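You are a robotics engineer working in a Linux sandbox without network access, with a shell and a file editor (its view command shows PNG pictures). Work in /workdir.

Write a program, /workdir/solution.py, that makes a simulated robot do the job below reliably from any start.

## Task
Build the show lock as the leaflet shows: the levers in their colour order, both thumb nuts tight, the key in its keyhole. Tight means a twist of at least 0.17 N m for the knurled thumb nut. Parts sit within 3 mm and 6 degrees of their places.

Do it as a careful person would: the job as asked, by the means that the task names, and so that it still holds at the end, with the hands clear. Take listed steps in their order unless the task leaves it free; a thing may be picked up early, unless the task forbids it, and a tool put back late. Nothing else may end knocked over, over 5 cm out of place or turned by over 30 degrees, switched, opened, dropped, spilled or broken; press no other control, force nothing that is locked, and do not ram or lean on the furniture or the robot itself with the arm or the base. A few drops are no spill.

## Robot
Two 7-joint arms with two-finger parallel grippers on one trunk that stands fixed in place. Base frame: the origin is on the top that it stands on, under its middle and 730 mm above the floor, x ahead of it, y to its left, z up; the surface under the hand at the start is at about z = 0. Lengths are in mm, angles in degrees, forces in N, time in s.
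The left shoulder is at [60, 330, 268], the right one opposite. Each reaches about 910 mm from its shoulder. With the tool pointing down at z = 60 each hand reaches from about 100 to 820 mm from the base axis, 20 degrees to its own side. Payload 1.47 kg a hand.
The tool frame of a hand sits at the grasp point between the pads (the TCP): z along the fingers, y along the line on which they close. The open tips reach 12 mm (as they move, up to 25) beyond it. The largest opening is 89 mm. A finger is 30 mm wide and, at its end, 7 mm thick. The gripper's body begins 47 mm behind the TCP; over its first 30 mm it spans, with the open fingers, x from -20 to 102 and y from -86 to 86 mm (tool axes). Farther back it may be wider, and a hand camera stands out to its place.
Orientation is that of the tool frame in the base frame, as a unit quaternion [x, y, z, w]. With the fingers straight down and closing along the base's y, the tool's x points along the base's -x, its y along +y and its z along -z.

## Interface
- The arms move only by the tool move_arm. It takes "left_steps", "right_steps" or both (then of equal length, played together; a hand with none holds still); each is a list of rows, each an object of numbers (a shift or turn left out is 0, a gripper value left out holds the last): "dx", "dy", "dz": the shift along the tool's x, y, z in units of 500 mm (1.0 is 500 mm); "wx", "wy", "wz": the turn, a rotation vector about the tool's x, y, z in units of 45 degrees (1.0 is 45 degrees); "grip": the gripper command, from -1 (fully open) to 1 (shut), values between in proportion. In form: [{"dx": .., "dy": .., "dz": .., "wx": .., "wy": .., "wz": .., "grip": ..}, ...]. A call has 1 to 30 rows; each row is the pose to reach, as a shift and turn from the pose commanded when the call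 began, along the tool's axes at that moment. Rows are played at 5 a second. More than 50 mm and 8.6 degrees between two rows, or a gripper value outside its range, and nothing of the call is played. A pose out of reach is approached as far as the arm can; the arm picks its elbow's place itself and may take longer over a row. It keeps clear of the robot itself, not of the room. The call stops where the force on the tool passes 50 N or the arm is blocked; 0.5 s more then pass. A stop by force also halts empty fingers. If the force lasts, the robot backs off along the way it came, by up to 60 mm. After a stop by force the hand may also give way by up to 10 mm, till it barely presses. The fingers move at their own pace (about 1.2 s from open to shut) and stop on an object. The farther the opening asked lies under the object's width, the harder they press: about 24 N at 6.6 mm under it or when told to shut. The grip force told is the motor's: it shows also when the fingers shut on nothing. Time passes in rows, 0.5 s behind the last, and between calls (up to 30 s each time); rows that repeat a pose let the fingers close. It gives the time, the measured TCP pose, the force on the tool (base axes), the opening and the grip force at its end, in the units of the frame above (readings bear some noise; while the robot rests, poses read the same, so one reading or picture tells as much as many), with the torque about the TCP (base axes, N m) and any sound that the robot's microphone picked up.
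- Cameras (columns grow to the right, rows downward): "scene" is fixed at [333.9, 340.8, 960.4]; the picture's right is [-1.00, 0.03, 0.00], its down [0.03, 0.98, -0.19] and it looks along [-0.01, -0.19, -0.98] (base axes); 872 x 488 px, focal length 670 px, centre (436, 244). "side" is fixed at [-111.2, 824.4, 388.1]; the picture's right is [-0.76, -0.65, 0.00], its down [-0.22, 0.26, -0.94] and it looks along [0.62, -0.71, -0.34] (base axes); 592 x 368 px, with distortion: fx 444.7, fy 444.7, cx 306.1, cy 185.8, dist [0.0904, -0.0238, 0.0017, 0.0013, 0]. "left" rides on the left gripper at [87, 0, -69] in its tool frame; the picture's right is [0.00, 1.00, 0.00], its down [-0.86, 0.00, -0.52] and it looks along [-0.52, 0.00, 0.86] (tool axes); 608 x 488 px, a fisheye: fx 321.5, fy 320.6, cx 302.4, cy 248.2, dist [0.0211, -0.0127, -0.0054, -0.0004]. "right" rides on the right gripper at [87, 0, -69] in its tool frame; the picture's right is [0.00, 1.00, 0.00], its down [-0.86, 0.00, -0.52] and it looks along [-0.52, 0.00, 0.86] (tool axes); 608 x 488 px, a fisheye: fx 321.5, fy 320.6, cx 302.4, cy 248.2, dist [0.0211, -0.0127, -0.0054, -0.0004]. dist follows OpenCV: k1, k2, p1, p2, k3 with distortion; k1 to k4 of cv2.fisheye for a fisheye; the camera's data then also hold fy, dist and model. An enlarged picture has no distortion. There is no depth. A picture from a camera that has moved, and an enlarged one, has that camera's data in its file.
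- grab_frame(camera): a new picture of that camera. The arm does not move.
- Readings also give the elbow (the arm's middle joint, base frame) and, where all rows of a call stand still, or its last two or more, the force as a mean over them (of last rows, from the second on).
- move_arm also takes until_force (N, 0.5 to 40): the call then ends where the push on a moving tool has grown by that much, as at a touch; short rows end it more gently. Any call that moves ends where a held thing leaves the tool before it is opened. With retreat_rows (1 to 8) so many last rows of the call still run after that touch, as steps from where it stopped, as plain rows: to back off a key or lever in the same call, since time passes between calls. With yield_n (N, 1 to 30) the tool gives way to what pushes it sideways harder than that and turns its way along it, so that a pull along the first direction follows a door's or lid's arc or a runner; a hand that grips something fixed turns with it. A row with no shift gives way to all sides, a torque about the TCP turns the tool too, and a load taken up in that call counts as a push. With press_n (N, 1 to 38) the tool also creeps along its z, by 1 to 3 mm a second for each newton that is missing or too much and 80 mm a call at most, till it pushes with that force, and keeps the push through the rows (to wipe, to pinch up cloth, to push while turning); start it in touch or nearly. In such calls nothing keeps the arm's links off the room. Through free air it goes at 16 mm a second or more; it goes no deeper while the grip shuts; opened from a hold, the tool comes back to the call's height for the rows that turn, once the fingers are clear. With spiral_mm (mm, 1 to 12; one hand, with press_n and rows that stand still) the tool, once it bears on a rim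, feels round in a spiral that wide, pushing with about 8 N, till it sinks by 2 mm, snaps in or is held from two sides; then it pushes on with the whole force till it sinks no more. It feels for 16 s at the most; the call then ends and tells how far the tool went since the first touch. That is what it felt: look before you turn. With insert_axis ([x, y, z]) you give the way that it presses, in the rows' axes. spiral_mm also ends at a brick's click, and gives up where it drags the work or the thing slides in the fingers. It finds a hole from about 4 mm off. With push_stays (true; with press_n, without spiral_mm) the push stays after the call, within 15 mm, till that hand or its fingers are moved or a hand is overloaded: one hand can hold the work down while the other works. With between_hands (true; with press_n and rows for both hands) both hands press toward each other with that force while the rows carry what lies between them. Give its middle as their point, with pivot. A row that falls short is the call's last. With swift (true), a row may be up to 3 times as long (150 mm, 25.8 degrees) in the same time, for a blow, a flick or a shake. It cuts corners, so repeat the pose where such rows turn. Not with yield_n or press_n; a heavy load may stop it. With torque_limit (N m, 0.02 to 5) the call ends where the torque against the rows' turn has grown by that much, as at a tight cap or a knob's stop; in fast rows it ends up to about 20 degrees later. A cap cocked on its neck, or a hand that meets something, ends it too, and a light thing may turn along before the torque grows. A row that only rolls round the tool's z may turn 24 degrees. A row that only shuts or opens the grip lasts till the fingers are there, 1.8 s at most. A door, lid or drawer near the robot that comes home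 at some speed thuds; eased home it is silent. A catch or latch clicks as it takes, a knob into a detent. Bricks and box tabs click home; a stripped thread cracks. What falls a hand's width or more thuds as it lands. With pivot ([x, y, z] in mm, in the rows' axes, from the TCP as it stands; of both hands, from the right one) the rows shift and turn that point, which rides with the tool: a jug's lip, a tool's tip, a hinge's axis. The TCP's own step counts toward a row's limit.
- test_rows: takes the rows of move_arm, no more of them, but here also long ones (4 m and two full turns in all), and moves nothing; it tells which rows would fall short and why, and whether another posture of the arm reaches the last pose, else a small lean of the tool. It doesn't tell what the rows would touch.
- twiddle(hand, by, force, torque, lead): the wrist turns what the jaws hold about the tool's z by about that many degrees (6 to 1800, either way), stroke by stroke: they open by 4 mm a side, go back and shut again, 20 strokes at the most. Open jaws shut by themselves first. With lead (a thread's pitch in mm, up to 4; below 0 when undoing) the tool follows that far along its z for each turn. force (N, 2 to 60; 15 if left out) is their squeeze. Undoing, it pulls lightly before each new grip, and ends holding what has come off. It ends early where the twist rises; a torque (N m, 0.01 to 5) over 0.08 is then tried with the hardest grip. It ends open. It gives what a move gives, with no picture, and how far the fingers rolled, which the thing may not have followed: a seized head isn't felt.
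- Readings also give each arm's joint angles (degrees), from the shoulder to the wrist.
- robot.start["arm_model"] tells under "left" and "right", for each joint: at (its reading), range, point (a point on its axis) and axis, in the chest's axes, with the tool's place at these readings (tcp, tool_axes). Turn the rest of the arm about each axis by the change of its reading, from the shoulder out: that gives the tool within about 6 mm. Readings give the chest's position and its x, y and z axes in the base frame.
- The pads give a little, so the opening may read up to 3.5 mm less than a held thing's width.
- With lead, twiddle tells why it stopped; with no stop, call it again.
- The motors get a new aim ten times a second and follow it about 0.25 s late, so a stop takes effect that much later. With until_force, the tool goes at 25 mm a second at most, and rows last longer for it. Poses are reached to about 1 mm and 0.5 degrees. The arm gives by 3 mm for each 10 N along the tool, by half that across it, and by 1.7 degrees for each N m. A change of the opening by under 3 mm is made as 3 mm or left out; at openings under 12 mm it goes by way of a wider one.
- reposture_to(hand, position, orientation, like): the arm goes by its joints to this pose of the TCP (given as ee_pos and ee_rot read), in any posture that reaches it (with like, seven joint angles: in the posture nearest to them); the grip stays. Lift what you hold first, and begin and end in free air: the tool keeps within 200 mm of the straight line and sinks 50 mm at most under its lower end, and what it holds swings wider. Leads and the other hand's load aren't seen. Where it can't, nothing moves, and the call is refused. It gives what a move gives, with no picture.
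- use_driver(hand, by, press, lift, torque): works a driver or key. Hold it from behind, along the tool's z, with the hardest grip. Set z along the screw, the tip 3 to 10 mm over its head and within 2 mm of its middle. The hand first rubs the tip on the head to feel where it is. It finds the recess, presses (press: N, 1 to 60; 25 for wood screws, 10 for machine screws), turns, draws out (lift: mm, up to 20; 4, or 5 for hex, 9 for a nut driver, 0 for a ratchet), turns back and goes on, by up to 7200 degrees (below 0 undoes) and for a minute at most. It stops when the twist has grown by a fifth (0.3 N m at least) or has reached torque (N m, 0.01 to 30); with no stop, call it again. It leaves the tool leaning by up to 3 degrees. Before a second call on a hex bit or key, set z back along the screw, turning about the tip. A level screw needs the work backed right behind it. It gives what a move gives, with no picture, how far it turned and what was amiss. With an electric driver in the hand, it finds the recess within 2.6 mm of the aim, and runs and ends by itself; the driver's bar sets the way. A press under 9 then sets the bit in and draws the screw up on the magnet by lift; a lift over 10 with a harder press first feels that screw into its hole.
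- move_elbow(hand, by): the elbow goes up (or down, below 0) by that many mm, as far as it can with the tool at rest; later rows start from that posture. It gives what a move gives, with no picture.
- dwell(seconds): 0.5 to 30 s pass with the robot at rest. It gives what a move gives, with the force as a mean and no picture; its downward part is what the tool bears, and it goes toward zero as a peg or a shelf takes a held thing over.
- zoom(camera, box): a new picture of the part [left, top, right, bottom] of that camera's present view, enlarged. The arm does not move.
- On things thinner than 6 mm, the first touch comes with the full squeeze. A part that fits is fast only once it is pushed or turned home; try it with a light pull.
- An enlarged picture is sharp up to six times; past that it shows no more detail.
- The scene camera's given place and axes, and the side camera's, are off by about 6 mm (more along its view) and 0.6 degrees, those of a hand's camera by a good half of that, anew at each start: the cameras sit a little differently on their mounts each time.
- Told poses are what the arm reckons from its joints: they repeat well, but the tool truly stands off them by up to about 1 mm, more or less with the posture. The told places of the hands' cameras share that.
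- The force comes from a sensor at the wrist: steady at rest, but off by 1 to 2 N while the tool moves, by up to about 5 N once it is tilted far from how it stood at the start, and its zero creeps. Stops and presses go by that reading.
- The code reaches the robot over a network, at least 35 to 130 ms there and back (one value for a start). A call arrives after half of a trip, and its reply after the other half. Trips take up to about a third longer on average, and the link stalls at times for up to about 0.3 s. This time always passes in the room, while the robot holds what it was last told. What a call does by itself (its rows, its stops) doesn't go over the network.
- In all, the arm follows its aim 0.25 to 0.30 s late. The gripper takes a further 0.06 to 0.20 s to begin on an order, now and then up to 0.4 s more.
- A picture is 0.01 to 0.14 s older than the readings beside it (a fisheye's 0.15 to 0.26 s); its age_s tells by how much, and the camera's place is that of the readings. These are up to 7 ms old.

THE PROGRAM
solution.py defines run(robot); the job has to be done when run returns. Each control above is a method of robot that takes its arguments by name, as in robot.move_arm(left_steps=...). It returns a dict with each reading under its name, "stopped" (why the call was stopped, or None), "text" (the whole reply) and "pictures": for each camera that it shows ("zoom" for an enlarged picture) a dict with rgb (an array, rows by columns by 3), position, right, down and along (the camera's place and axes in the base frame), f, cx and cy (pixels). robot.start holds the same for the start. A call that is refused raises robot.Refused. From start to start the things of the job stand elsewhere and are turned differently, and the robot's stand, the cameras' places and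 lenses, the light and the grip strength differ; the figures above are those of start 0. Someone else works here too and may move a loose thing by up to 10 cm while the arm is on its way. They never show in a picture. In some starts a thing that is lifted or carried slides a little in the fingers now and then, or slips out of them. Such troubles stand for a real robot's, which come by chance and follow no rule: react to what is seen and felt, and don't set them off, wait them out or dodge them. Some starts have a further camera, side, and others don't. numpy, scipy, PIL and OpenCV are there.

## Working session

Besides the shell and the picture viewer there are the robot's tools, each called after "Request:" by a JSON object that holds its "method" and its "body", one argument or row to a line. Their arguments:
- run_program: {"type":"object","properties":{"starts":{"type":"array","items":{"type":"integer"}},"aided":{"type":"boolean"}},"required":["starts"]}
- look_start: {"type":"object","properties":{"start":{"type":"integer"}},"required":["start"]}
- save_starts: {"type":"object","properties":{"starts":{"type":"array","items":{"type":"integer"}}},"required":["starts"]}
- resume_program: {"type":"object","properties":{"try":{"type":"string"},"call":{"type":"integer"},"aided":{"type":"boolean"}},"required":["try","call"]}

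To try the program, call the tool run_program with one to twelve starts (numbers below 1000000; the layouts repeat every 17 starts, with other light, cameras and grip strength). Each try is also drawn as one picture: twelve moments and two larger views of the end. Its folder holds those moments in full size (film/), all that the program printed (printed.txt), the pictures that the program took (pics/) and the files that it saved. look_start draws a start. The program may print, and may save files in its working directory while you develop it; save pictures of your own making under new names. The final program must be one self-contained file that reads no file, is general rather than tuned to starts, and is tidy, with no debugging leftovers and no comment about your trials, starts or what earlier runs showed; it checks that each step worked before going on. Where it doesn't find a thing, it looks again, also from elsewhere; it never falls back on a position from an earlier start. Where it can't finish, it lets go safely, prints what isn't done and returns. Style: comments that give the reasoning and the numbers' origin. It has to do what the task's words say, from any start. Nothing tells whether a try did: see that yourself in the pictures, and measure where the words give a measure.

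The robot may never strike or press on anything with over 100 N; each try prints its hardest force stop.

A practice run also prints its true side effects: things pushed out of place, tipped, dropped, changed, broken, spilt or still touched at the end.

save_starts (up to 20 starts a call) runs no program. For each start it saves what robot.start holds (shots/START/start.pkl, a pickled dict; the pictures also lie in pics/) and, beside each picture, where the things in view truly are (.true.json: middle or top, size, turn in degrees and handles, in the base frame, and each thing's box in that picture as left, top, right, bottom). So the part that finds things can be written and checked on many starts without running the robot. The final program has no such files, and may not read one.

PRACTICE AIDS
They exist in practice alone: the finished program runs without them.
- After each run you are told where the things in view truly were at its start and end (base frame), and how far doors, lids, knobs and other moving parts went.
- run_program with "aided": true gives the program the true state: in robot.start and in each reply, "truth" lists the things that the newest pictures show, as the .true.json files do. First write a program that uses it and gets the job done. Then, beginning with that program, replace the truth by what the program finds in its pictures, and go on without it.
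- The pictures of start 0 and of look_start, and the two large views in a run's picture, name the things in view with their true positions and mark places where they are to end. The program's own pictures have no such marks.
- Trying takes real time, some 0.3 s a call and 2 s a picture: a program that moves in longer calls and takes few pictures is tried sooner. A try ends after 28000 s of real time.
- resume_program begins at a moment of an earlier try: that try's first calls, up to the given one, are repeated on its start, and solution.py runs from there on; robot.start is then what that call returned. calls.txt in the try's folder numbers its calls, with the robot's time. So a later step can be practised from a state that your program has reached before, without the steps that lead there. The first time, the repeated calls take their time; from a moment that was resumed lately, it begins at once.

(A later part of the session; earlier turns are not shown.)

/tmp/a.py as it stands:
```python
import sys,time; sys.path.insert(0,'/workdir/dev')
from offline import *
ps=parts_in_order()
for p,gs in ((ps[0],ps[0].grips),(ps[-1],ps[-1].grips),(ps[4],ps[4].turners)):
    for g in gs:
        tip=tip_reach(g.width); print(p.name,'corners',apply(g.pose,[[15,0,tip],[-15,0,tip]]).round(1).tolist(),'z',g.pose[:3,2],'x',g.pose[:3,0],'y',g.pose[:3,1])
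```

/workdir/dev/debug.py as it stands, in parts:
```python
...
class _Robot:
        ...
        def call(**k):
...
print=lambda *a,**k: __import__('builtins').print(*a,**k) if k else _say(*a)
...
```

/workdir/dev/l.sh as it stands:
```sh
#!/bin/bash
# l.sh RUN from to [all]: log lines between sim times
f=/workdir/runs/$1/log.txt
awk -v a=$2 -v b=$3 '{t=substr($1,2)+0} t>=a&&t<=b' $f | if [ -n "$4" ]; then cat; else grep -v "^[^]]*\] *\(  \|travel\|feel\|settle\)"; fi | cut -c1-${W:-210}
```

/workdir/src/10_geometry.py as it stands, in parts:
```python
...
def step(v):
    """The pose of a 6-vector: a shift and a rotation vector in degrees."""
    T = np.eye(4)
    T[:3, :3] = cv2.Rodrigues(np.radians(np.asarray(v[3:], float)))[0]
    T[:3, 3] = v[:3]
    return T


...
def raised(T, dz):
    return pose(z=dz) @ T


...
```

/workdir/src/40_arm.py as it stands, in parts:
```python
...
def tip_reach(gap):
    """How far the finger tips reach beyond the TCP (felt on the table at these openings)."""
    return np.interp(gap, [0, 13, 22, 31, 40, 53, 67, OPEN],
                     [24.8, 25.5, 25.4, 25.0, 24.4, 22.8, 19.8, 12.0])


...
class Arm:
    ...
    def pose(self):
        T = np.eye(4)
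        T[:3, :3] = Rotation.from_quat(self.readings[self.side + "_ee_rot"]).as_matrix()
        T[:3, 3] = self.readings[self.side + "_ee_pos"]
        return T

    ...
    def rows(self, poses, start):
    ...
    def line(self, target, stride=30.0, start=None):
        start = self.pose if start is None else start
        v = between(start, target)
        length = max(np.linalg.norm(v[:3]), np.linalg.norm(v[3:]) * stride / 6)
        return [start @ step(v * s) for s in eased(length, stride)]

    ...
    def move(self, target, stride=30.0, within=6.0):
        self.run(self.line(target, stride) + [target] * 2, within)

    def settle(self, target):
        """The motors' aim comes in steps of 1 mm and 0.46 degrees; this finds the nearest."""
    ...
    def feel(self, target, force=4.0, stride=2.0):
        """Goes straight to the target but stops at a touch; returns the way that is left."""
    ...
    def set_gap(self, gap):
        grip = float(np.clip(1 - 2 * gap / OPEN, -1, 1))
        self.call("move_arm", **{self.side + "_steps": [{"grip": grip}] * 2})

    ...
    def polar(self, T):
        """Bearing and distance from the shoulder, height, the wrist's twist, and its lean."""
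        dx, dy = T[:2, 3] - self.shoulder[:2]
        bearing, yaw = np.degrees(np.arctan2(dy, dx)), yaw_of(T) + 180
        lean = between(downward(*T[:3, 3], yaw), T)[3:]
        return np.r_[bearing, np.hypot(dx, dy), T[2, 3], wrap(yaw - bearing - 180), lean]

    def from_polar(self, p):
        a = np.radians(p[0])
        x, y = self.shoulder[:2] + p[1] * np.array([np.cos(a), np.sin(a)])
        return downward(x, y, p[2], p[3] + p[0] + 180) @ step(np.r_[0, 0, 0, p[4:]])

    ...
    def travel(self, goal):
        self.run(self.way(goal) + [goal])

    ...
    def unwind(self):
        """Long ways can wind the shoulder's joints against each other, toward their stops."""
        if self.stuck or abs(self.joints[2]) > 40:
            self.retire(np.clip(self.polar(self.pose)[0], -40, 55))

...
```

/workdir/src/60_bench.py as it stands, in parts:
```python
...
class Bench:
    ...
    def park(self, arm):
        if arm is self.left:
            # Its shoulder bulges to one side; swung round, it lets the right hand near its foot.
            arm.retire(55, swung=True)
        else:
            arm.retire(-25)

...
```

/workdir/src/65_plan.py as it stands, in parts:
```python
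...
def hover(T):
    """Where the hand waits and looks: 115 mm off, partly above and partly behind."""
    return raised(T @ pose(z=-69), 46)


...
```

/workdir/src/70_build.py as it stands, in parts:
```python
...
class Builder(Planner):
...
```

```bash
cd /workdir && W=220 dev/l.sh 026_start116 0 99999 | tail -70; sed -n '1300,1325p' runs/026_start116/calls.txt | cut -c1-260
```

```text
[791s c522] fallen? sleeve [354. 205.  14.] True 0.99 (355.5,198.0,64.4 y90.7 l179.9)
[799s c527] confirm sleeve True (355.2,197.8,40.7 y-90.2 l0.2)
[799s c527] find sleeve (355.2,197.8,40.7 y-90.2 l0.2)
[799s c529] plan === sleeve (355.2,197.8,40.7 y-90.2 l0.2) left cost 21.2 gap 25.0 pick [-24. 326.  85.  24.   0.  -0.   0.] place [-28. 300.  68.  27.]
[814s c539] look_at_held sleeve change [-0.39 -1.01  0.03 -0.21  0.1   2.19] gap 14.9
[821s c543] look_at_held sleeve change [-0.52 -0.24 -0.25 -0.57  1.6   1.03] gap 14.9
[825s c548] look_at_held sleeve change [ 0.28  0.35  0.16 -0.08 -0.78 -2.16] gap 14.9
[834s c556] inspect >>> sleeve [0.6 2.8] [ 0.6 -0.2  0.  -0.   0.1  2.8]
[840s c562] inspect >>> latch bar [0.5 1.2] [ 0.3  0.1  0.4  0.1  0.1 -1.2]
[842s c565] inspect >>> follower [0.6 0.2] [   0.3   -0.5    0.2   -0.4   -0.1 -179.9]
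[843s c568] inspect >>> purple lever [0.3 0.2] [-0.3 -0.   0.  -0.  -0.1  0.1]
[845s c571] inspect >>> collar [0.4 0.2] [ -0.3  -0.2   0.   -0.1   0.2 100. ]
[846s c574] inspect >>> sleeve [0.8 3.4] [ 0.7 -0.3  0.  -0.1  0.1  3.4]
[846s c576] plan === cover (336.8,-75.4,13.7 y176.0 l15.4) left cost 1.7 gap 27.0 pick [-56. 509.  43.  52.  15.  -3.   0.] place [-24. 328.  80. 113.]
[862s c586] look_at_held cover change [-0.78 -0.81 -1.15  0.13  1.36 -0.33] gap 16.4
[873s c590] look_at_held cover change [ 0.5   0.89 -0.31 -0.22 -0.03  0.  ] gap 16.4
[878s c595] look_at_held cover change [-0.07  0.14  0.08  0.09  0.05 -0.01] gap 16.4
[886s c602] inspect >>> cover [0.4 0.1] [-0.2  0.3  0.1 -0.  -0.1  0. ]
[956s c775] plan === nut (136.9,380.1,0.0 y2.2 l0.1) NONE
[976s c813] plan_drag === nut (136.9,380.1,0.0 y2.2 l0.1) to (133.0,394.6,0.0 y2.2 l0.1) NONE
[991s c849] plan_drag === nut (136.9,380.1,0.0 y2.2 l0.1) to (151.9,380.1,0.0 y2.2 l0.1) NONE
[1006s c885] plan_drag === nut (136.9,380.1,0.0 y2.2 l0.1) to (129.4,393.1,0.0 y2.2 l0.1) NONE
[1021s c921] plan_drag === nut (136.9,380.1,0.0 y2.2 l0.1) to (144.4,393.1,0.0 y2.2 l0.1) NONE
[1036s c953] plan_drag === nut (136.9,380.1,0.0 y2.2 l0.1) to (144.4,367.1,0.0 y2.2 l0.1) NONE
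[1051s c989] plan_drag === nut (136.9,380.1,0.0 y2.2 l0.1) to (136.9,395.1,0.0 y2.2 l0.1) NONE
[1051s c989] install TROUBLE no arm can get at the nut
[1051s c989] PRINT Another attempt is needed: no arm can get at the nut.
[1054s c991] recover done
[1068s c1005] fallen? nut [137. 382.   8.] True 0.80 (135.1,381.2,-0.7 y-88.9 l4.7)
[1086s c1021] confirm nut True (136.0,380.7,0.0 y-80.8 l0.0)
[1086s c1021] find nut (136.0,380.7,0.0 y-80.8 l0.0)
[1154s c1177] plan === nut (136.0,380.7,0.0 y-80.8 l0.0) NONE
[1164s c1201] plan_drag === nut (136.0,380.7,0.0 y-80.8 l0.0) to (139.9,395.2,0.0 y-80.8 l0.0) NONE
[1164s c1218] plan_drag === nut (136.0,380.7,0.0 y-80.8 l0.0) to (151.0,380.7,0.0 y-80.8 l0.0) NONE
[1164s c1235] plan_drag === nut (136.0,380.7,0.0 y-80.8 l0.0) to (128.5,393.7,0.0 y-80.8 l0.0) NONE
[1164s c1252] plan_drag === nut (136.0,380.7,0.0 y-80.8 l0.0) to (136.0,395.7,0.0 y-80.8 l0.0) NONE
[1164s c1269] plan_drag === nut (136.0,380.7,0.0 y-80.8 l0.0) to (143.5,393.7,0.0 y-80.8 l0.0) NONE
[1164s c1277] plan_drag === nut (136.0,380.7,0.0 y-80.8 l0.0) to (139.9,366.2,0.0 y-80.8 l0.0) NONE
[1164s c1277] install TROUBLE no arm can get at the nut
[1164s c1277] PRINT Another attempt is needed: no arm can get at the nut.
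[1178s c1279] recover done
[1184s c1285] fallen? nut [137. 381.   8.] True 0.79 (133.9,378.0,-4.9 y-79.1 l4.0)
[1192s c1293] confirm nut True (136.8,380.4,0.0 y-75.6 l0.0)
[1192s c1293] find nut (136.8,380.4,0.0 y-75.6 l0.0)
[1213s c1305] plan === nut (136.8,380.4,0.0 y-75.6 l0.0) left cost 10.1 gap 33.0 pick [ 34. 101.  30.   6.  -0. -25.  -0.] RELAY w23
[1228s c1315] look_at_held nut change [-0.95 -0.48  0.1   0.1   1.01 -0.54] gap 23.6
[1232s c1317] fall_short TROUBLE the left arm has fallen short of its goal
[1232s c1317] PRINT Another attempt is needed: the left arm has fallen short of its goal.
[1236s c1320] fall_short TROUBLE the left arm has fallen short of its goal
[1240s c1322] free_place (200.0,140.0,0.0 y180.0 l0.0)(200.0,140.0,0.0 y180.0 l0.0)
[1259s c1328] recover done
[1266s c1333] plan === nut (200.0,140.0,0.0 y180.0 l0.0) left cost 1.5 gap 33.0 pick [-54. 236.  30.  -6.  -0.   0.   0.] place [-19. 272.  81.   8.]
[1281s c1344] look_at_held nut change [-0.12 -1.05 -0.04 -0.03 -0.12  0.62] gap 23.6
[1290s c1348] look_at_held nut change [ 0.21 -0.02  0.76  0.   -0.41  1.15] gap 23.6
[1294s c1353] look_at_held nut change [-0.07  0.24 -0.63 -0.05  0.27 -0.04] gap 23.6
[1485s c1364] inspect >>> nut [0.4 0. ] [ -0.   -0.   -0.4   0.   -0.  -40. ]
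[1485s c1366] plan === nut (526.2,350.0,0.0 y-2.3 l0.1) left cost 1.0 gap 33.0 pick [  2. 467.  30.  -5.  -0.   0.   0.] place [-31. 362.  81.   1.]
[1508s c1379] look_at_held nut change [ 0.44 -0.7   0.03  0.04 -0.04 -0.05] gap 23.6
[1517s c1383] look_at_held nut change [-0.08 -0.17 -0.2   0.03  0.11 -1.13] gap 23.6
[1522s c1388] look_at_held nut change [-0.1   0.3  -0.84  0.06  0.13 -1.54] gap 23.6
[1705s c1400] inspect >>> nut [0.8 0.2] [ 0.3  0.1 -0.7  0.1  0.2 60. ]
[1711s c1404] find key (368.1,379.0,6.4 y-76.4 l2.0)
[1711s c1406] plan === key (368.1,379.0,6.4 y-76.4 l2.0) left cost 1.6 gap 35.8 pick [  9. 309.  84. -85.   2.   0.  -0.] place [-28. 296. 100. -63.]
[1726s c1417] look_at_held key change [-0.63 -0.94 -0.04 -0.31 -0.15 -0.11] gap 25.7
[1734s c1421] look_at_held key change [ 0.11  0.23  0.2  -0.21 -0.34  0.02] gap 25.7
[1738s c1426] look_at_held key change [ 0.   -0.1  -0.06  0.17 -0.03  0.03] gap 25.7
[1753s c1436] inspect >>> key [1.1 2.8] [ 0.1  0.7  0.   2.7 -0.7  0.1]
[1753s c1436] PRINT The lock is built.
[1756s c1437] recover done
[1767s c1441] PRINT real 3999 s, cpu 99
1300 1206.3 s reposture_to
1301 1206.4 s test_rows
1302 1207.8 s move_arm
1303 1211.3 s reposture_to
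1304 1212.7 s move_arm
1305 1212.8 s test_rows
1306 1213.8 s move_arm
1307 1218.4 s move_arm
1308 1219.5 s dwell
1309 1219.7 s zoom
1310 1219.8 s test_rows
1311 1221.8 s move_arm
1312 1224.5 s move_arm
1313 1225.9 s move_arm
1314 1227.5 s move_arm
1315 1227.6 s zoom
1316 1229.9 s move_arm
1317 1231.7 s move_arm
1318 1233.3 s dwell
1319 1234.9 s move_arm
1320 1236.1 s move_arm
1321 1240.1 s move_arm
1322 1241.2 s test_rows
1323 1247.8 s move_arm
1324 1249.2 s move_arm
1325 1251.4 s move_arm
```

```bash
cd /workdir && cat dev/l.sh; W=330 dev/l.sh 026_start116 1212 1241 all; sed -n 1,200p dev/debug.py
```

```text
#!/bin/bash
# l.sh RUN from to [all]: log lines between sim times
f=/workdir/runs/$1/log.txt
awk -v a=$2 -v b=$3 '{t=substr($1,2)+0} t>=a&&t<=b' $f | if [ -n "$4" ]; then cat; else grep -v "^[^]]*\] *\(  \|travel\|feel\|settle\)"; fi | cut -c1-${W:-210}
[1213s c1305] plan === nut (136.8,380.4,0.0 y-75.6 l0.0) left cost 10.1 gap 33.0 pick [ 34. 101.  30.   6.  -0. -25.  -0.] RELAY w23
[1218s c1307] travel left [ 35. 129. 137.   5.] J [-47. -44.  10. 167.   6.  82.  -3.] elbow [-49. 201. 514.]
[1220s c1309]   fit NUT 0.83 (137.3,381.0,0.2 y-71.4 l0.1)
[1224s c1312] feel left 0.19 off [0.03 0.09 0.19 0.13 0.1  0.12] F [0.5, 0.1, 0.0]
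[1226s c1313] settle [-0.25  0.48 -0.08  0.28  0.04  0.08]
[1228s c1315]   fit NUTw 0.74 (136.6,381.1,0.3 y-71.0 l0.9)
[1228s c1315] look_at_held nut change [-0.95 -0.48  0.1   0.1   1.01 -0.54] gap 23.6
[1232s c1317]    move_arm {} | stops so far: 1, the hardest at 50 N stopped in row 3 (left hand): the force on the tool passed its limit at 50 N (the readings are from after the stop); the commanded pose is now the measured one [140.8, 385.3, 29.4] F [0.3, 0.1, -0.3] M [-0.04, 0.04, -0.04] gap 22.9
[1232s c1317] fall_short TROUBLE the left arm has fallen short of its goal
[1232s c1317] PRINT Another attempt is needed: the left arm has fallen short of its goal.
[1236s c1320]    move_arm {} | stops so far: 2, the hardest at 70 N stopped in row 4 (left hand): the force on the tool passed its limit at 70 N (the readings are from after the stop); the commanded pose is now the measured one [141.4, 385.3, 29.1] F [0.4, -0.9, 2.7] M [0.01, 0.04, -0.05] gap 22.9
[1236s c1320] fall_short TROUBLE the left arm has fallen short of its goal
[1240s c1322] free_place (200.0,140.0,0.0 y180.0 l0.0)(200.0,140.0,0.0 y180.0 l0.0)


# ======================= DEBUG (never in the final file) =======================
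import pickle, time, traceback, sys, zlib, base64
from PIL import Image
_T0=time.time(); _N=[0]; _LOG=open('log.txt','w'); _NOW=[0.0]
def log(*a):
    print(f'[{_NOW[0]:.0f}s c{_N[0]}]',*a,file=_LOG,flush=True)
_NAMES={v:k for k,v in list(globals().items()) if isinstance(v,Shape)}
def _name(s): return _NAMES.get(s) or [n+'w' for k,n in _NAMES.items() if vars(k).get('whole') is s][0]
def _p(T): return f'({T[0,3]:.1f},{T[1,3]:.1f},{T[2,3]:.1f} y{yaw_of(T):.1f} l{lean_of(T):.1f})' if T is not None else 'None'
def _overlay(v,shape,T,others,tag):
    im=v.picture['rgb'].copy(); m=v.shows(shape,T,others)
    for u in v.project(apply(T,shape.points[m])):
        if 1<u[0]<im.shape[1]-1 and 0<u[1]<im.shape[0]: im[int(u[1]),int(u[0])-1:int(u[0])+1]=(255,0,255)
    cv2.putText(im,tag,(4,16),0,.55,(255,255,0),1); Image.fromarray(im).save(f'o{_N[0]:04d}_{tag.split()[0]}.jpg',quality=88)
_depth=[0]
_fit,_best_fit,_recognise,_recognise_fallen=fit,best_fit,recognise,recognise_fallen
def _report(shape,f,views,others):
    view=views[-1]
    if _depth[0]==0:
        log('  fit',_name(shape),f'{f.score:.2f}',_p(f.pose)); _overlay(view,shape,f.pose,others,f'{_name(shape)} {f.score:.2f}')
def fit(shape,T,view,freedom,reach=2.5,others=(),*a,**k):
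    f=_fit(shape,T,view,freedom,reach,others,*a,**k); _report(shape,f,view,others); return f
def best_fit(shape,starts,view,freedom,reach=2.5,others=(),*a,**k):
    _depth[0]+=1; f=_best_fit(shape,starts,view,freedom,reach,others,*a,**k); _depth[0]-=1; _report(shape,f,view,others); return f
def recognise(part,view,spot,*a):
    _depth[0]+=1; f=_recognise(part,view,spot,*a); _depth[0]-=1
    log('  recognise',part.name,np.round(spot),f'{f.score:.2f}',_p(f.pose))
    return f
def recognise_fallen(part,view,spot,known,level):
    _depth[0]+=1; f=_recognise_fallen(part,view,spot,known,level); _depth[0]-=1
    log('fallen?',part.name,np.round(spot),level,f'{f.score:.2f}',_p(f.pose)); _overlay(view,part.shape.whole,f.pose,(),f'fallen{int(level)} {f.score:.2f}')
    return f
class _Robot:
    def __init__(s,r): s.r=r; s.start=r.start; s.Refused=r.Refused
    def __getattr__(s,name):
        def call(**k):
            try: rep=getattr(s.r,name)(**k)
            except s.r.Refused as e: log('  REFUSED',name,e); raise
            _N[0]+=1; _NOW[0]=rep.get('time_s',_NOW[0])
            if name=='test_rows':
                if 'every row is in reach' not in rep['text']: log('  test:',rep['text'][:110].replace('\n',' '))
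            elif name not in('grab_frame','zoom','dwell','move_arm') or rep.get('stopped') or 'heard' in rep['text'] or 'sound' in rep['text']:
                side='left' if 'left_steps' in k or k.get('hand')=='left' else 'right'
                extra=[l for l in rep['text'].split('\n') if not l.startswith(('left_','right_','time_s','chest','left joints','right joints'))]
                extra=' '.join(extra).replace("the force on the tool changed by as much as was asked; the commanded pose now lies on the row's","TOUCH")
                log('  ',name,{a:b for a,b in k.items() if 'steps' not in a},'|',extra[:330],rep.get(side+'_ee_pos'),'F',rep.get(side+'_wrist_force'),'M',rep.get(side+'_torque'),'gap',rep.get(side+'_finger_gap'))
            return rep
        return call
def _wrap(cls,name,show):
    f=getattr(cls,name)
    def g(self,*a,**k):
        try: r=f(self,*a,**k)
        except Trouble as e:
            if not getattr(e,'logged',0): e.logged=1; log(name,'TROUBLE',e)
            raise
        t=show(self,a,r)
        if t: log(name,t)
        return r
    setattr(cls,name,g)
_wrap(Bench,'calibrate',lambda s,a,r:f'{a[0].side} fix {np.round(between(np.eye(4),a[0].fix),2)} case {_p(s.case.pose)}')
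_wrap(Bench,'look_at_held',lambda s,a,r:f'{a[1].name} change {np.round(between(r.pose,a[2].pose),2)} gap {a[0].gap}')
_wrap(Planner,'plan_drag',lambda s,a,r:f'=== {a[0].name} {_p(a[0].pose)} to {_p(a[1])} '+('NONE' if r is None else f'{r.arm.side} cost {r.cost:.1f} {_p(a[0].pose@r.grip.pose)}'))
_wrap(Planner,'plan_slide',lambda s,a,r:'NONE' if r[0] is None else f'=== {r[0].arm.side} {_p(s.case.pose@r[0].grip.pose)} {np.round(r[1])}')
_wrap(Builder,'slide_case',lambda s,a,r:_p(s.case.pose))
_wrap(Arm,'fall_short',lambda s,a,r:'')
_wrap(Builder,'comb',lambda s,a,r:'done')
_wrap(Planner,'plan',lambda s,a,r:f'=== {a[0].name} {_p(a[0].pose)} NONE' if r is None else f'=== {a[0].name} {_p(a[0].pose)} {r.arm.side} cost {r.cost:.1f} gap {r.gap} pick {np.round(r.arm.polar(a[0].pose@r.grip.pose))} '+(f'RELAY w{r.grip.width}' if r.target is None else f'place {np.round(r.arm.polar(s.case.pose@r.target@r.grip.pose)[:4])}'))
_wrap(Planner,'free_place',lambda s,a,r:_p(r[0])+_p(r[1]))
_wrap(Builder,'inspect',lambda s,a,r:f'>>> {a[0].name} '+('None' if r is None else f'{np.round(misplacement(a[0],r),1)} {np.round(between(a[0].seat,r),1)}'))
_wrap(Builder,'install',lambda s,a,r:None)
_wrap(Bench,'find',lambda s,a,r:f'{a[0].name} {_p(a[0].pose)}')
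_wrap(Bench,'confirm',lambda s,a,r:f'{a[0].name} {r} {_p(a[0].pose)}')
_wrap(Bench,'find_case',lambda s,a,r:_p(s.case.pose))
_wrap(Builder,'recover',lambda s,a,r:'done')
_wrap(Arm,'feel',lambda s,a,r:f'left {r:.2f} off {np.round(between(s.pose,a[0]),2)} F {s.readings[s.side+"_wrist_force"]}')
_wrap(Arm,'travel',lambda s,a,r:f'{s.side} {np.round(s.polar(s.pose)[:4])} J {np.round(s.joints)} elbow {np.round(s.readings[s.side+"_elbow"])}')
_wrap(Arm,'settle',lambda s,a,r:f'{np.round(between(s.pose,a[0]),2)}')
def _all(s): return [s.case,s.block,*s.parts]
def _state(s):
    arms={a.side:{k:v for k,v in vars(a).items() if k not in('robot','readings','table')} for a in (s.left,s.right)}
    arms={a:{**d,'lens':{**d['lens'],'rgb':np.zeros_like(d['lens']['rgb'])}} for a,d in arms.items()}
    return dict(arms=arms,readings={k:v for k,v in s.left.readings.items() if k.startswith(('left_','right_'))},
        parts=[(p.pose,p.seated,p.last_seen) for p in _all(s)],ribs={_all(s).index(p):T for p,T in s.ribs.items()},
        map={k:v for k,v in vars(s.map).items() if k not in('grid','apart','leaflet')},active=s.active.side,done=[s.parts.index(p) for p in s.done],failed=[p.failed for p in s.parts])
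def restore(robot,st):
    class R: start=None
    b=Builder.__new__(Builder); rd=st['readings']; init=Arm.__init__
    def fake(a,r,side,readings,table): a.table=table; a.short=[]; a.stuck=False; a.most_tilt=71 if side=="left" else 46; vars(a).update(st['arms'][side]); a.robot=robot; a.readings=rd
    Arm.__init__=fake; R.start={'arm_model':{'left':{'point':[[60,330,0]]},'right':{'point':[[60,-330,0]]}}}; b.__init__(R); Arm.__init__=init
    b.active=getattr(b,st['active'])
    for p,(T,sd,ls) in zip(_all(b),st['parts']): p.pose,p.seated,p.last_seen=T,sd,ls
    b.ribs={_all(b)[i]:T for i,T in st['ribs'].items()}; vars(b.map).update({k:(v if v.shape==b.map.free.shape else v.repeat(2,0).repeat(2,1)) for k,v in st['map'].items() if k!='feet'})
    b.map.raise_leaflet()
    b.done=[b.parts[i] for i in st.get('done',[i for i,p in enumerate(b.parts) if p.seated])]
    return b
_install=Builder.install
def _inst(s,part):
    open(f'state_{_N[0]}_{part.name.split()[0]}.pkl','wb').write(zlib.compress(pickle.dumps(_state(s)))); return _install(s,part)
Builder.install=_inst
def resume(robot,blob,call):
    _N[0]=call; b=restore(robot,pickle.loads(zlib.decompress(base64.b64decode(blob)))); b.left.rest()
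    return b
def _say(*a):
    log('PRINT',*a); __import__('builtins').print(f'[{_NOW[0]:.0f}s c{_N[0]}]',*a)
print=lambda *a,**k: __import__('builtins').print(*a,**k) if k else _say(*a)
_run=run
def run(robot):
    np.set_printoptions(suppress=True,linewidth=200)
    try: _run(_Robot(robot))
    except Exception: log(traceback.format_exc()); print(traceback.format_exc()[-300:])
    print('real',round(time.time()-_T0),'s, cpu',round(time.process_time()))
```

```bash
cd /workdir && cat dev/build.sh; grep -l "fall_short" runs/02*/log.txt | head -20; grep -h -B2 "fall_short" runs/02[0-5]*/log.txt | cut -c1-330 | head -40
```

```text
#!/bin/bash
cd /workdir; cat src/*.py > solution.py
for a in "$@"; do cat dev/$a.py >> solution.py; done
python3 -m py_compile solution.py && rm -rf __pycache__ && wc -l solution.py
runs/020_start51/log.txt
runs/020_start53/log.txt
runs/020_start56/log.txt
runs/023_start69/log.txt
runs/023_start75/log.txt
runs/023_start80/log.txt
runs/023_start81/log.txt
runs/024_start88/log.txt
runs/024_start92/log.txt
runs/024_start93/log.txt
runs/025_start101/log.txt
runs/026_start116/log.txt
[879s c540]   fit LEVER 0.96 (438.0,171.8,8.3 y9.8 l0.2)
[884s c543] feel left 0.45 off [ 0.38 -0.51  0.46  0.64 -0.2   0.43] F [0.4, 0.3, 1.5]
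[886s c545] fall_short TROUBLE the right arm has fallen short of its goal
--
[1382s c843]   fit LEVER 0.96 (413.5,210.4,0.2 y100.0 l0.1)
[1387s c846] feel left -0.30 off [ 0.3  -0.23 -0.3  -0.34 -0.31 -0.26] F [0.2, -0.7, -0.1]
[1389s c848] fall_short TROUBLE the right arm has fallen short of its goal
--
[897s c557]   fit LEVER 0.96 (423.8,138.5,5.4 y-31.0 l11.8)
[902s c560] feel left -0.01 off [ 0.29 -0.4  -0.01 -0.06 -0.1   0.05] F [0.2, -0.2, 0.2]
[904s c562] fall_short TROUBLE the right arm has fallen short of its goal
--
[928s c574]   fit LEVER 0.97 (423.7,139.2,5.5 y-31.5 l11.7)
[932s c577] feel left 0.32 off [-0.17 -0.1   0.32  0.04 -0.29  0.  ] F [-0.1, -0.1, 0.1]
[935s c579] fall_short TROUBLE the right arm has fallen short of its goal
--
[959s c591]   fit LEVER 0.97 (424.1,138.3,5.5 y-32.0 l11.8)
[964s c594] feel left -0.00 off [ 0.25  0.44 -0.   -0.11  0.03  0.14] F [0.4, -0.2, 1.9]
[966s c596] fall_short TROUBLE the right arm has fallen short of its goal
--
[329s c195]   fit LATCH 0.94 (241.1,159.4,-0.1 y-89.9 l0.1)
[334s c198] feel left 0.00 off [ 0.18  0.06  0.   -0.27  0.05  0.01] F [0.4, 0.8, 0.0]
[336s c200] fall_short TROUBLE the right arm has fallen short of its goal
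--
[549s c319]   fit CASE 0.89 (310.9,301.9,-0.1 y165.4 l0.1)
[549s c319] settle [-0.31  0.13 -0.14  0.02  0.01  0.02]
[552s c321] fall_short TROUBLE the left arm has fallen short of its goal
--
[1895s c980]   fit KEYw 0.74 (274.7,229.4,0.3 y-12.5 l87.9)
[1900s c983] feel left 0.20 off [ 0.27 -0.01  0.2  -0.18  0.13 -0.08] F [-0.1, 0.9, 1.1]
[1902s c985] fall_short TROUBLE the left arm has fallen short of its goal
--
[2573s c1279]   fit CASE 0.86 (278.2,165.9,0.0 y175.2 l0.0)
[2573s c1279] settle [ 0.2   0.5   0.29 -0.08 -0.19 -0.07]
[2578s c1281] fall_short TROUBLE the right arm has fallen short of its goal
--
[517s c319]   test: right hand would fall short: row 14 (row 14: the arm is stretched; short by 4.0 mm and 1.0 degrees; another po
[517s c321] plan === red lever (486.7,218.9,18.2 y0.2 l0.0) right cost 16.6 gap 40.0 pick [ 50. 712.  44. 130.   0.  -0.   0.] place [ 71. 471.  51. -70.]
[528s c324] fall_short TROUBLE the right arm has fallen short of its goal
--
```

```bash
cd /workdir && cat src/10_geometry.py src/50_table.py
```

```text
# ---------------------------------------------------------------------------------------
# Poses: 4 x 4 matrices, millimetres and degrees
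# ---------------------------------------------------------------------------------------

UP = np.array([0.0, 0.0, 1.0])


def pose(x=0.0, y=0.0, z=0.0, yaw=0.0, pitch=0.0, roll=0.0):
    T = np.eye(4)
    T[:3, :3] = Rotation.from_euler("ZYX", [yaw, pitch, roll], degrees=True).as_matrix()
    T[:3, 3] = x, y, z
    return T


def step(v):
    """The pose of a 6-vector: a shift and a rotation vector in degrees."""
    T = np.eye(4)
    T[:3, :3] = cv2.Rodrigues(np.radians(np.asarray(v[3:], float)))[0]
    T[:3, 3] = v[:3]
    return T


def between(A, B):
    """The 6-vector that leads from A to B, in A's axes."""
    D = inv(A) @ B
    return np.r_[D[:3, 3], Rotation.from_matrix(D[:3, :3]).as_rotvec(degrees=True)]


def apply(T, points):
    return np.asarray(points, float) @ T[:3, :3].T + T[:3, 3]


def unit(v):
    return v / (np.linalg.norm(v, axis=-1, keepdims=True) + 1e-12)


def angle(a, b):
    return np.degrees(np.arccos(np.clip(unit(a) @ unit(b), -1, 1)))


def raised(T, dz):
    return pose(z=dz) @ T


def yaw_of(T):
    return np.degrees(np.arctan2(T[1, 0], T[0, 0]))


def lean_of(T):
    """Angle between the pose's z axis and straight up."""
    return angle(T[:3, 2], UP)


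def wrap(angle, period=360.0):
    return (angle + period / 2) % period - period / 2


def downward(x, y, z, yaw, tilt=0.0):
    """Tool pointing down, its camera looking toward yaw; tilt swings the fingers that way."""
    return pose(x, y, z, yaw, pitch=180 - tilt)


# ---------------------------------------------------------------------------------------
# The table from above: where the hand has room, and where a part may be
# ---------------------------------------------------------------------------------------

def disc(size):
    return cv2.getStructuringElement(cv2.MORPH_ELLIPSE, (int(size), int(size)))


def opened(mask, size):
    return cv2.morphologyEx(mask.astype(np.uint8), cv2.MORPH_OPEN, np.ones((size, size))) > 0


def covered(view, uv, things, margin):
    """Which of these picture coordinates the things cover, with a margin in pixels."""
    mask = np.zeros(view.image.shape[:2], np.uint8)
    for shape, T in things:
        for block in shape.blocks:
            cv2.fillConvexPoly(mask, cv2.convexHull(view.project(apply(T, block)).astype(np.int32)), 1)
    mask = cv2.dilate(mask, disc(2 * margin + 1))
    return cv2.remap(mask, uv.astype(np.float32), None, cv2.INTER_NEAREST) > 0


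class TableMap:
    """A plan of the table in cells of a square millimetre."""

    def __init__(self, feet):
        self.grid = plan_grid(330, 150, 0, 430, 610, 1.0)
        self.free = np.zeros(self.grid.shape[:2], bool)
        self.whiteness = np.zeros(self.free.shape, np.int16)
        self.leaflet = np.zeros(self.free.shape)  # its height
        # How far each cell is from the robot's own feet. They hide and shade the mat round them.
        self.apart = np.min([np.linalg.norm(self.grid[..., :2] - centre, axis=2) - radius
                             for centre, radius in feet], axis=0)

    def add(self, view):
        """Wherever one picture shows the mat, nothing stands; paper is white in most of them."""
        uv = view.project(self.grid)
        rays = self.grid - view.eye
        good = view.covers(uv) & (np.hypot(rays[..., 0], rays[..., 1]) < -1.3 * rays[..., 2])
        good &= ~covered(view, uv, view.blockers, 6)
        rgb, mat = view.colours(uv), mat_colour(view.image)
        self.free |= opened(coloured(rgb, mat, "mat") & good, 7)
        self.whiteness += good * (2 * coloured(rgb, mat, "steel") - 1)
        self.raise_leaflet()

    def raise_leaflet(self):
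        """White paper beyond the parts is a leaflet, which rises 1.6 mm for each mm, up to 270 mm.

        Its upper half hangs over the mat, so there it counts for nothing that the mat was seen.
        """
        white = opened((self.whiteness > 0) & ~self.free & (self.grid[..., 0] > 450), 6)
        paper = np.cumsum(cv2.dilate(white.astype(np.uint8), np.ones((41, 1))), axis=1) > 0
        upper_half = np.cumsum(paper & ~self.free, axis=1) > 80
        self.leaflet = np.minimum(1.6 * np.cumsum(paper, axis=1), 270) * (~self.free | upper_half)

    def cells(self, points):
        return np.round(points[..., :2] - self.grid[0, 0, :2]).astype(np.int32)

    def index(self, points):
        return tuple(np.clip(self.cells(points)[:, ::-1], 0, np.array(self.free.shape) - 1).T)

    def on_mat(self, points):
        return self.free[self.index(points)].all()

    def in_leaflet(self, points):
        return (np.maximum(points[:, 2], 0) < self.leaflet[self.index(points)]).any()

    def explain(self, shape, T):
        """What the pictures showed here is a known thing, which is drawn wherever it now is."""
        mask = np.zeros(self.free.shape, np.uint8)
        cv2.fillConvexPoly(mask, cv2.convexHull(self.cells(apply(T, shape.corners))), 1)
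        mask = cv2.dilate(mask, disc(17)) > 0
        self.whiteness[mask] = 0
        if shape.lowest(T) < 5:
            self.free |= mask
        self.raise_leaflet()

    def room(self, things, clutter):
        """Returns a function: by how many mm (up to 14) do these points miss everything?

        clutter is the height assumed for whatever is neither mat nor known.
        """
        # To the left of the last of the mat, the table has ended.
        table = np.cumsum(self.free[::-1], axis=0)[::-1] > 0
        unknown = opened(table & ~self.free, 3) & (self.apart > 30)
        heights = np.select([self.apart < 0, self.leaflet > 0, unknown],
                            [999, self.leaflet, clutter]).astype(np.float32)
        for shape, T in things:
            for prism, block in zip(shape.prisms, shape.blocks):
                corners = apply(T, block)
                cells = self.cells(corners)
                upright = lean_of(T @ prism.frame) < 10
                line = cells[len(cells) // 2:] if upright else cv2.convexHull(cells)
                layer = cv2.fillPoly(np.zeros_like(heights), [line], corners[:, 2].max())
                heights = np.maximum(heights, layer)
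        margins = np.array([0, 1, 2, 4, 8, 14])
        layers = np.array([cv2.dilate(heights, disc(2 * m + 1)) for m in margins])

        def room(points):
            i, j = self.index(points)
            # Finger tips may just graze what they stand over; the arm gives that much.
            return margins[(points[:, 2] + 0.5 > layers[:, i, j]).all(1)].max(initial=-1)
        return room


def colour_mark(shape):
    """The point of an upright shape that the middle of its patch of colour shows."""
    return {CASE: (0, 0, 30), BLOCK: (0, 0, 30), COVER: (-4, 10, 16), LATCH: (10, 0, 12),
            BOLT: (6, 0, 12)}.get(shape, (0, 0, 0.6 * shape.high[2]))


def patches(view, part, lookalikes=(), fallen=False):
    """Places where the picture shows about as much of the part's colour as the part has.

    A fallen part may show much less of it, and lie on anything.
    """
    cell, half = 1.2, 0.8 * view.eye[2]
    height = part.rests[0] + colour_mark(part.shape)[2]
    grid = plan_grid(*view.eye[:2], min(height, FLOOR) if fallen else height, half, half, cell)
    uv = view.project(grid)
    seen = view.covers(uv) & (np.linalg.norm(grid[..., :2] - view.eye[:2], axis=2) < half)
    seen &= ~covered(view, uv, view.blockers, 6)
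    rgb, mat = view.colours(uv), mat_colour(view.image)
    ground, wood = coloured(rgb, mat, "mat"), coloured(rgb, mat, "wood")
    mask = coloured(rgb, mat, part.colour) & ~ground & seen & ~covered(view, uv, lookalikes, 2)
    mask = cv2.morphologyEx(opened(mask, 2).astype(np.uint8), cv2.MORPH_CLOSE,
                            disc(7 if part.shape.radius > 35 and part.colour == "steel" else 3))
    # Things lie on the mat or on wooden rests; the leaflet's pictures do not.
    ground |= wood & (len(part.rests) > 1 or fallen)
    ground |= coloured(rgb, mat, "black") & fallen
    _, labels, stats, centres = cv2.connectedComponentsWithStats(mask)
    cut = set(labels[cv2.dilate((~seen).astype(np.uint8), disc(5)) > 0])
    least, most = np.multiply(part.patch, (0.3, 1.5) if fallen else 1) / cell ** 2
    found = []
    for label, (_, _, width, depth, count) in enumerate(stats):
        compact = max(width, depth) * cell < 2 * part.shape.radius + part.shape.high[2] + 4
        if label not in cut and compact and least < count < most:
            spot = grid[0, 0] + np.r_[centres[label] * cell, 0]
            near = (np.linalg.norm(grid - spot, axis=2) < part.shape.radius + 25) & seen
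            if ground[near].mean() > (0.15 if fallen else 0.3):
                found.append(spot)
    return sorted(found, key=lambda spot: np.linalg.norm(spot - view.eye))


def heed_colour(view, part, mat, spot):
    """Lets only edges by a lever's colour count, lest its shape be fitted to another lever."""
    if part.shape is LEVER:
        # Brightened, so that its shaded sides count too. Brass that mirrors the mat looks olive.
        names = ("brass", "olive") if part.colour == "brass" else (part.colour,)
        mask = opened(sum(coloured(1.8 * view.image, mat, name) for name in names), 2)
        margin = 2 * view.picture["f"] / np.linalg.norm(spot - view.eye)
        view.heeded = cv2.dilate(mask.astype(np.uint8), disc(2 * margin))
    return view


def yaw_step(shape):
    """Between turns so close together, the part's ends move by less than 3 mm."""
    return np.clip(150 / shape.radius, 2.5, 10)


def recognise(part, view, spot):
    """Tries the part upright, at every turn and resting height, about the spot of its colour."""
    shape, mark, fits = part.shape, colour_mark(part.shape), []
    for rest in part.rests:
        # The cover may have slid half off its rest.
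        leans = [(12, 0), (-12, 0), (0, 14), (0, -14)] if rest == 9 else [(0, 0)]
        poses = [pose(*view.along(spot, rest + mark[2]), yaw, *lean) @ inv(pose(*mark))
                 for yaw in np.arange(0, part.period or 1, yaw_step(shape)) for lean in leans]
        starts = search(shape, view, poses, 6 + 0.15 * shape.radius, 4)
        fits.append(best_fit(shape, starts, [view], lying_freedom(shape)))
    return max(fits, key=lambda f: f.score)


@cache
def attitudes(part, level):
    """Directions of the part that may point down, on level ground or else anywhere."""
    # A spiral spreads them evenly, 20 degrees apart.
    z, a = np.linspace(-1, 1, 101), 2.4 * np.arange(101)
    chosen = []
    for down in np.c_[np.sqrt(1 - z * z) * np.cos(a), np.sqrt(1 - z * z) * np.sin(a), z]:
        down = part.shape.settles(down) if level else down
        # Long things do not come to rest on end, nor the cover with its knob down.
        on_end = np.ptp(part.shape.corners @ down) > 75 or part.shape is COVER and down[2] > 0
        if not on_end and all(angle(apply(pose(yaw=turn), down), other) > 12
                              for other in chosen for turn in part.turns):
            chosen.append(down)
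    return chosen


def recognise_fallen(part, view, spot, known, level):
    """Tries the part in those attitudes, on whatever is known to be there."""
    shape, ray = part.shape, np.array([view.along(spot, z) for z in range(70, 0, -1)])
    floor = max(ray[other.contains(apply(inv(T), ray)), 2].max(initial=0) for other, T in known)
    poses = []
    for down in attitudes(part, level):
        T = shape.laid(pose(), down)
        centre = apply(T, shape.centre)
        poses += [pose(*view.along(spot, floor + centre[2]), yaw) @ pose(*-centre) @ T
                  for yaw in np.arange(0, 360, 1.5 * yaw_step(shape))]
    # Seen edge on it would fit any straight line; such poses are left to views from elsewhere.
    sizes = np.array([ConvexHull(view.project(apply(T, shape.corners))).volume for T in poses])
    poses = list(compress(poses, sizes > 0.4 * sizes.max()))
    starts = search(shape.whole, view, poses, 10 + 0.6 * shape.radius, 12)
    return best_fit(shape.whole, starts, [view], (9, 9, 9, 12, 12, 12), 3,
                    [thing for thing in known if thing[0] is not COVER])


def lying_freedom(shape):
    """A thing at rest may have shifted and turned, but hardly risen or tipped."""
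    if shape is COVER:
        return 9, 9, 9, 9, 9, 9
    return 9, 9, (5 if shape is CASE else 0.5), 0.3, 0.3, 9
```

```bash
cd /workdir && cat > dev/probe_short.py <<'EOF'


def run(robot):
    np.set_printoptions(suppress=True, linewidth=200, precision=1)
    out = open('probe.txt', 'w')
    b = Builder(robot); arm = b.left
    def say(tag, rep):
        extra = [l for l in rep['text'].split('\n') if not l.startswith(('left_', 'right_', 'time_s', 'chest', 'left joints', 'right joints'))]
        print(tag, '|', ' '.join(extra), '| stopped:', rep.get('stopped'), '| keys', [k for k in rep if not k.startswith(('left_', 'right_'))] if tag == 'A in' else '', np.round(arm.polar(arm.pose), 1), 'J', arm.joints, 't', rep.get('time_s'), file=out, flush=True)
    def raw(tag, poses, start=None, **o):
        try: say(tag, arm.call('move_arm', **arm.rows(poses, arm.pose if start is None else start), **o))
        except Trouble as e: print(tag, 'TROUBLE', e, file=out, flush=True)
    def here(tag):
        T = arm.pose
        try: say(tag, arm.call('reposture_to', hand='left', position=T[:3, 3].tolist(), like=list(arm.joints), orientation=Rotation.from_matrix(T[:3, :3]).as_quat().tolist()))
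        except Trouble as e: print(tag, 'TROUBLE', e, file=out, flush=True)
    def outward(tag, d=15):
        p = arm.polar(arm.pose); p[1] += d
        raw(tag, arm.line(arm.from_polar(p), 10) + [arm.from_polar(p)] * 2)
    b.park(b.right); b.active = b.left
    arm.set_gap(23)
    for name, sync in (('A', None), ('B', 'here'), ('C', 'elbow')):
        arm.stuck = True; arm.unwind()
        arm.travel(arm.from_polar([34, 260, 140, 6, 0, 0, 0]))
        goal = arm.from_polar([34, 90, 140, 6, 0, 0, 0])
        raw(name + ' in', arm.line(goal, 20))
        if sync == 'here': here(name + ' here')
        if sync == 'elbow':
            try: say(name + ' elbow', arm.call('move_elbow', hand='left', by=0))
            except Trouble as e: print('elbow', e, file=out)
        outward(name + ' out15'); outward(name + ' out15'); outward(name + ' out100', 100); here(name + ' end')
    # stretched
    for name, sync in (('D', None), ('E', 'here')):
        arm.stuck = True; arm.unwind()
        arm.travel(arm.from_polar([50, 640, 330, 6, 0, 0, 0]))
        raw(name + ' far', arm.line(arm.from_polar([50, 780, 330, 6, 0, 0, 0]), 20))
        if sync == 'here': here(name + ' here')
        outward(name + ' in15', -15); outward(name + ' in15', -15); outward(name + ' in100', -100); here(name + ' end')
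    # the pinch of the nut by the foot
    for name, tilt in (('F', -25), ('G', -25), ('H', -35)):
        arm.stuck = True; arm.unwind(); arm.set_gap(33)
        T = arm.from_polar([34 if name != 'G' else 34, 101, 30, 6, 0, tilt, 0])
        if name == 'H': T = T @ pose(z=tip_reach(23)) ; T = arm.from_polar([34, 101, 30, 6, 0, -25, 0]) @ pose(z=20) @ step([0, 0, 0, 0, -10, 0]) @ pose(z=-20); T = raised(T, 3)
        arm.travel(hover(T))
        say(name + ' test', arm.call('test_rows', **arm.rows([T, raised(T, 12), raised(T, 13), hover(T)], arm.pose)))
        arm.move(T @ pose(z=-50)); arm.feel(T @ pose(z=-6), stride=5)
        try: arm.settle(T)
        except Trouble as e: print('settle', e, file=out)
        arm.set_gap(0); say(name + ' shut', arm.call('dwell', seconds=0.5))
        say(name + ' test shut', arm.call('test_rows', **arm.rows([raised(arm.pose, 1), raised(arm.pose, 4), raised(arm.pose, 12), hover(T)], arm.pose)))
        say(name + ' test along', arm.call('test_rows', **arm.rows([arm.pose @ pose(z=-z) for z in (1, 4, 12)] + [hover(T)], arm.pose)))
        start = arm.pose
        if name == 'F':
            off, up, away = raised(start, 12), raised(start, 13), hover(start)
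            raw(name + ' lift', arm.line(off, 6) + arm.line(up, start=off) + arm.line(away, start=up))
            raw(name + ' back5', arm.line(arm.pose @ pose(z=-5), 3), until_force=8)
        else:
            raw(name + ' lift along', arm.line(start @ pose(z=-20), 6))
            arm.feel(start, stride=3)
        arm.set_gap(33)
        raw(name + ' back', arm.line(arm.pose @ pose(z=-60), 8), until_force=8)
        raw(name + ' up', arm.line(raised(arm.pose, 60), 8), until_force=8)
        here(name + ' end')
    arm.stuck = True; arm.unwind()
EOF
dev/build.sh probe_short
```

```text
2331 solution.py
```

Request:
{"method": "run_program", "body": {
  "starts": [116],
  "aided": true
}}

```text
start 116: the program ran to its end; ended at 217 s after 117 calls; force stops 0; side effects: none; picture: runs/027_start116/film.png
truly, at the start (base frame, mm): show lock case middle [349.0, 191.0, 31.0], turned -91.0 degrees; lock bolt middle [175.0, 236.0, 10.0], turned -14.0 degrees; red lock lever middle [474.0, 277.0, 20.0], turned 0.0 degrees; blue lock lever middle [473.0, 173.0, 20.0], turned 0.0 degrees; gold lock lever middle [472.0, 69.0, 20.0], turned 0.0 degrees; green lock lever middle [473.0, 225.0, 20.0], turned 0.0 degrees; purple lock lever middle [473.0, 121.0, 20.0], turned 0.0 degrees; pivot collar middle [309.0, 66.0, 21.0], turned -89.0 degrees; latch bar middle [226.0, 334.0, 10.0], turned -34.0 degrees; handle follower middle [161.0, 129.0, 16.0], turned -175.0 degrees; keyway sleeve middle [482.0, -10.0, 12.0], turned -59.0 degrees; clear lock cover middle [337.0, -79.0, 26.0], turned 176.0 degrees; show lock key middle [367.0, 378.0, 45.0], turned -77.0 degrees; knurled thumb nut middle [137.0, 380.0, 7.0], turned -56.0 degrees;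 knurled thumb nut middle [526.0, 349.0, 7.0], turned 168.0 degrees; show lock leaflet middle [638.0, 74.0, 133.0], turned -91.0 degrees
truly, at the end (base frame, mm): show lock case middle [349.0, 191.0, 31.0], turned -91.0 degrees; lock bolt middle [175.0, 236.0, 10.0], turned -14.0 degrees; red lock lever middle [474.0, 277.0, 20.0], turned 0.0 degrees; blue lock lever middle [473.0, 173.0, 20.0], turned 0.0 degrees; gold lock lever middle [472.0, 69.0, 20.0], turned 0.0 degrees; green lock lever middle [473.0, 225.0, 20.0], turned 0.0 degrees; purple lock lever middle [473.0, 121.0, 20.0], turned 0.0 degrees; pivot collar middle [309.0, 66.0, 21.0], turned -89.0 degrees; latch bar middle [226.0, 334.0, 10.0], turned -34.0 degrees; handle follower middle [161.0, 129.0, 16.0], turned -175.0 degrees; keyway sleeve middle [482.0, -10.0, 12.0], turned -59.0 degrees; clear lock cover middle [337.0, -79.0, 26.0], turned 176.0 degrees; show lock key middle [367.0, 378.0, 45.0], turned -77.0 degrees; knurled thumb nut middle [138.0, 383.0, 7.0], turned -68.0 degrees; knurled thumb nut middle [526.0, 349.0, 7.0], turned 168.0 degrees; uncut steel key middle [474.0, -492.0, 19.0], turned -90.0 degrees
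```

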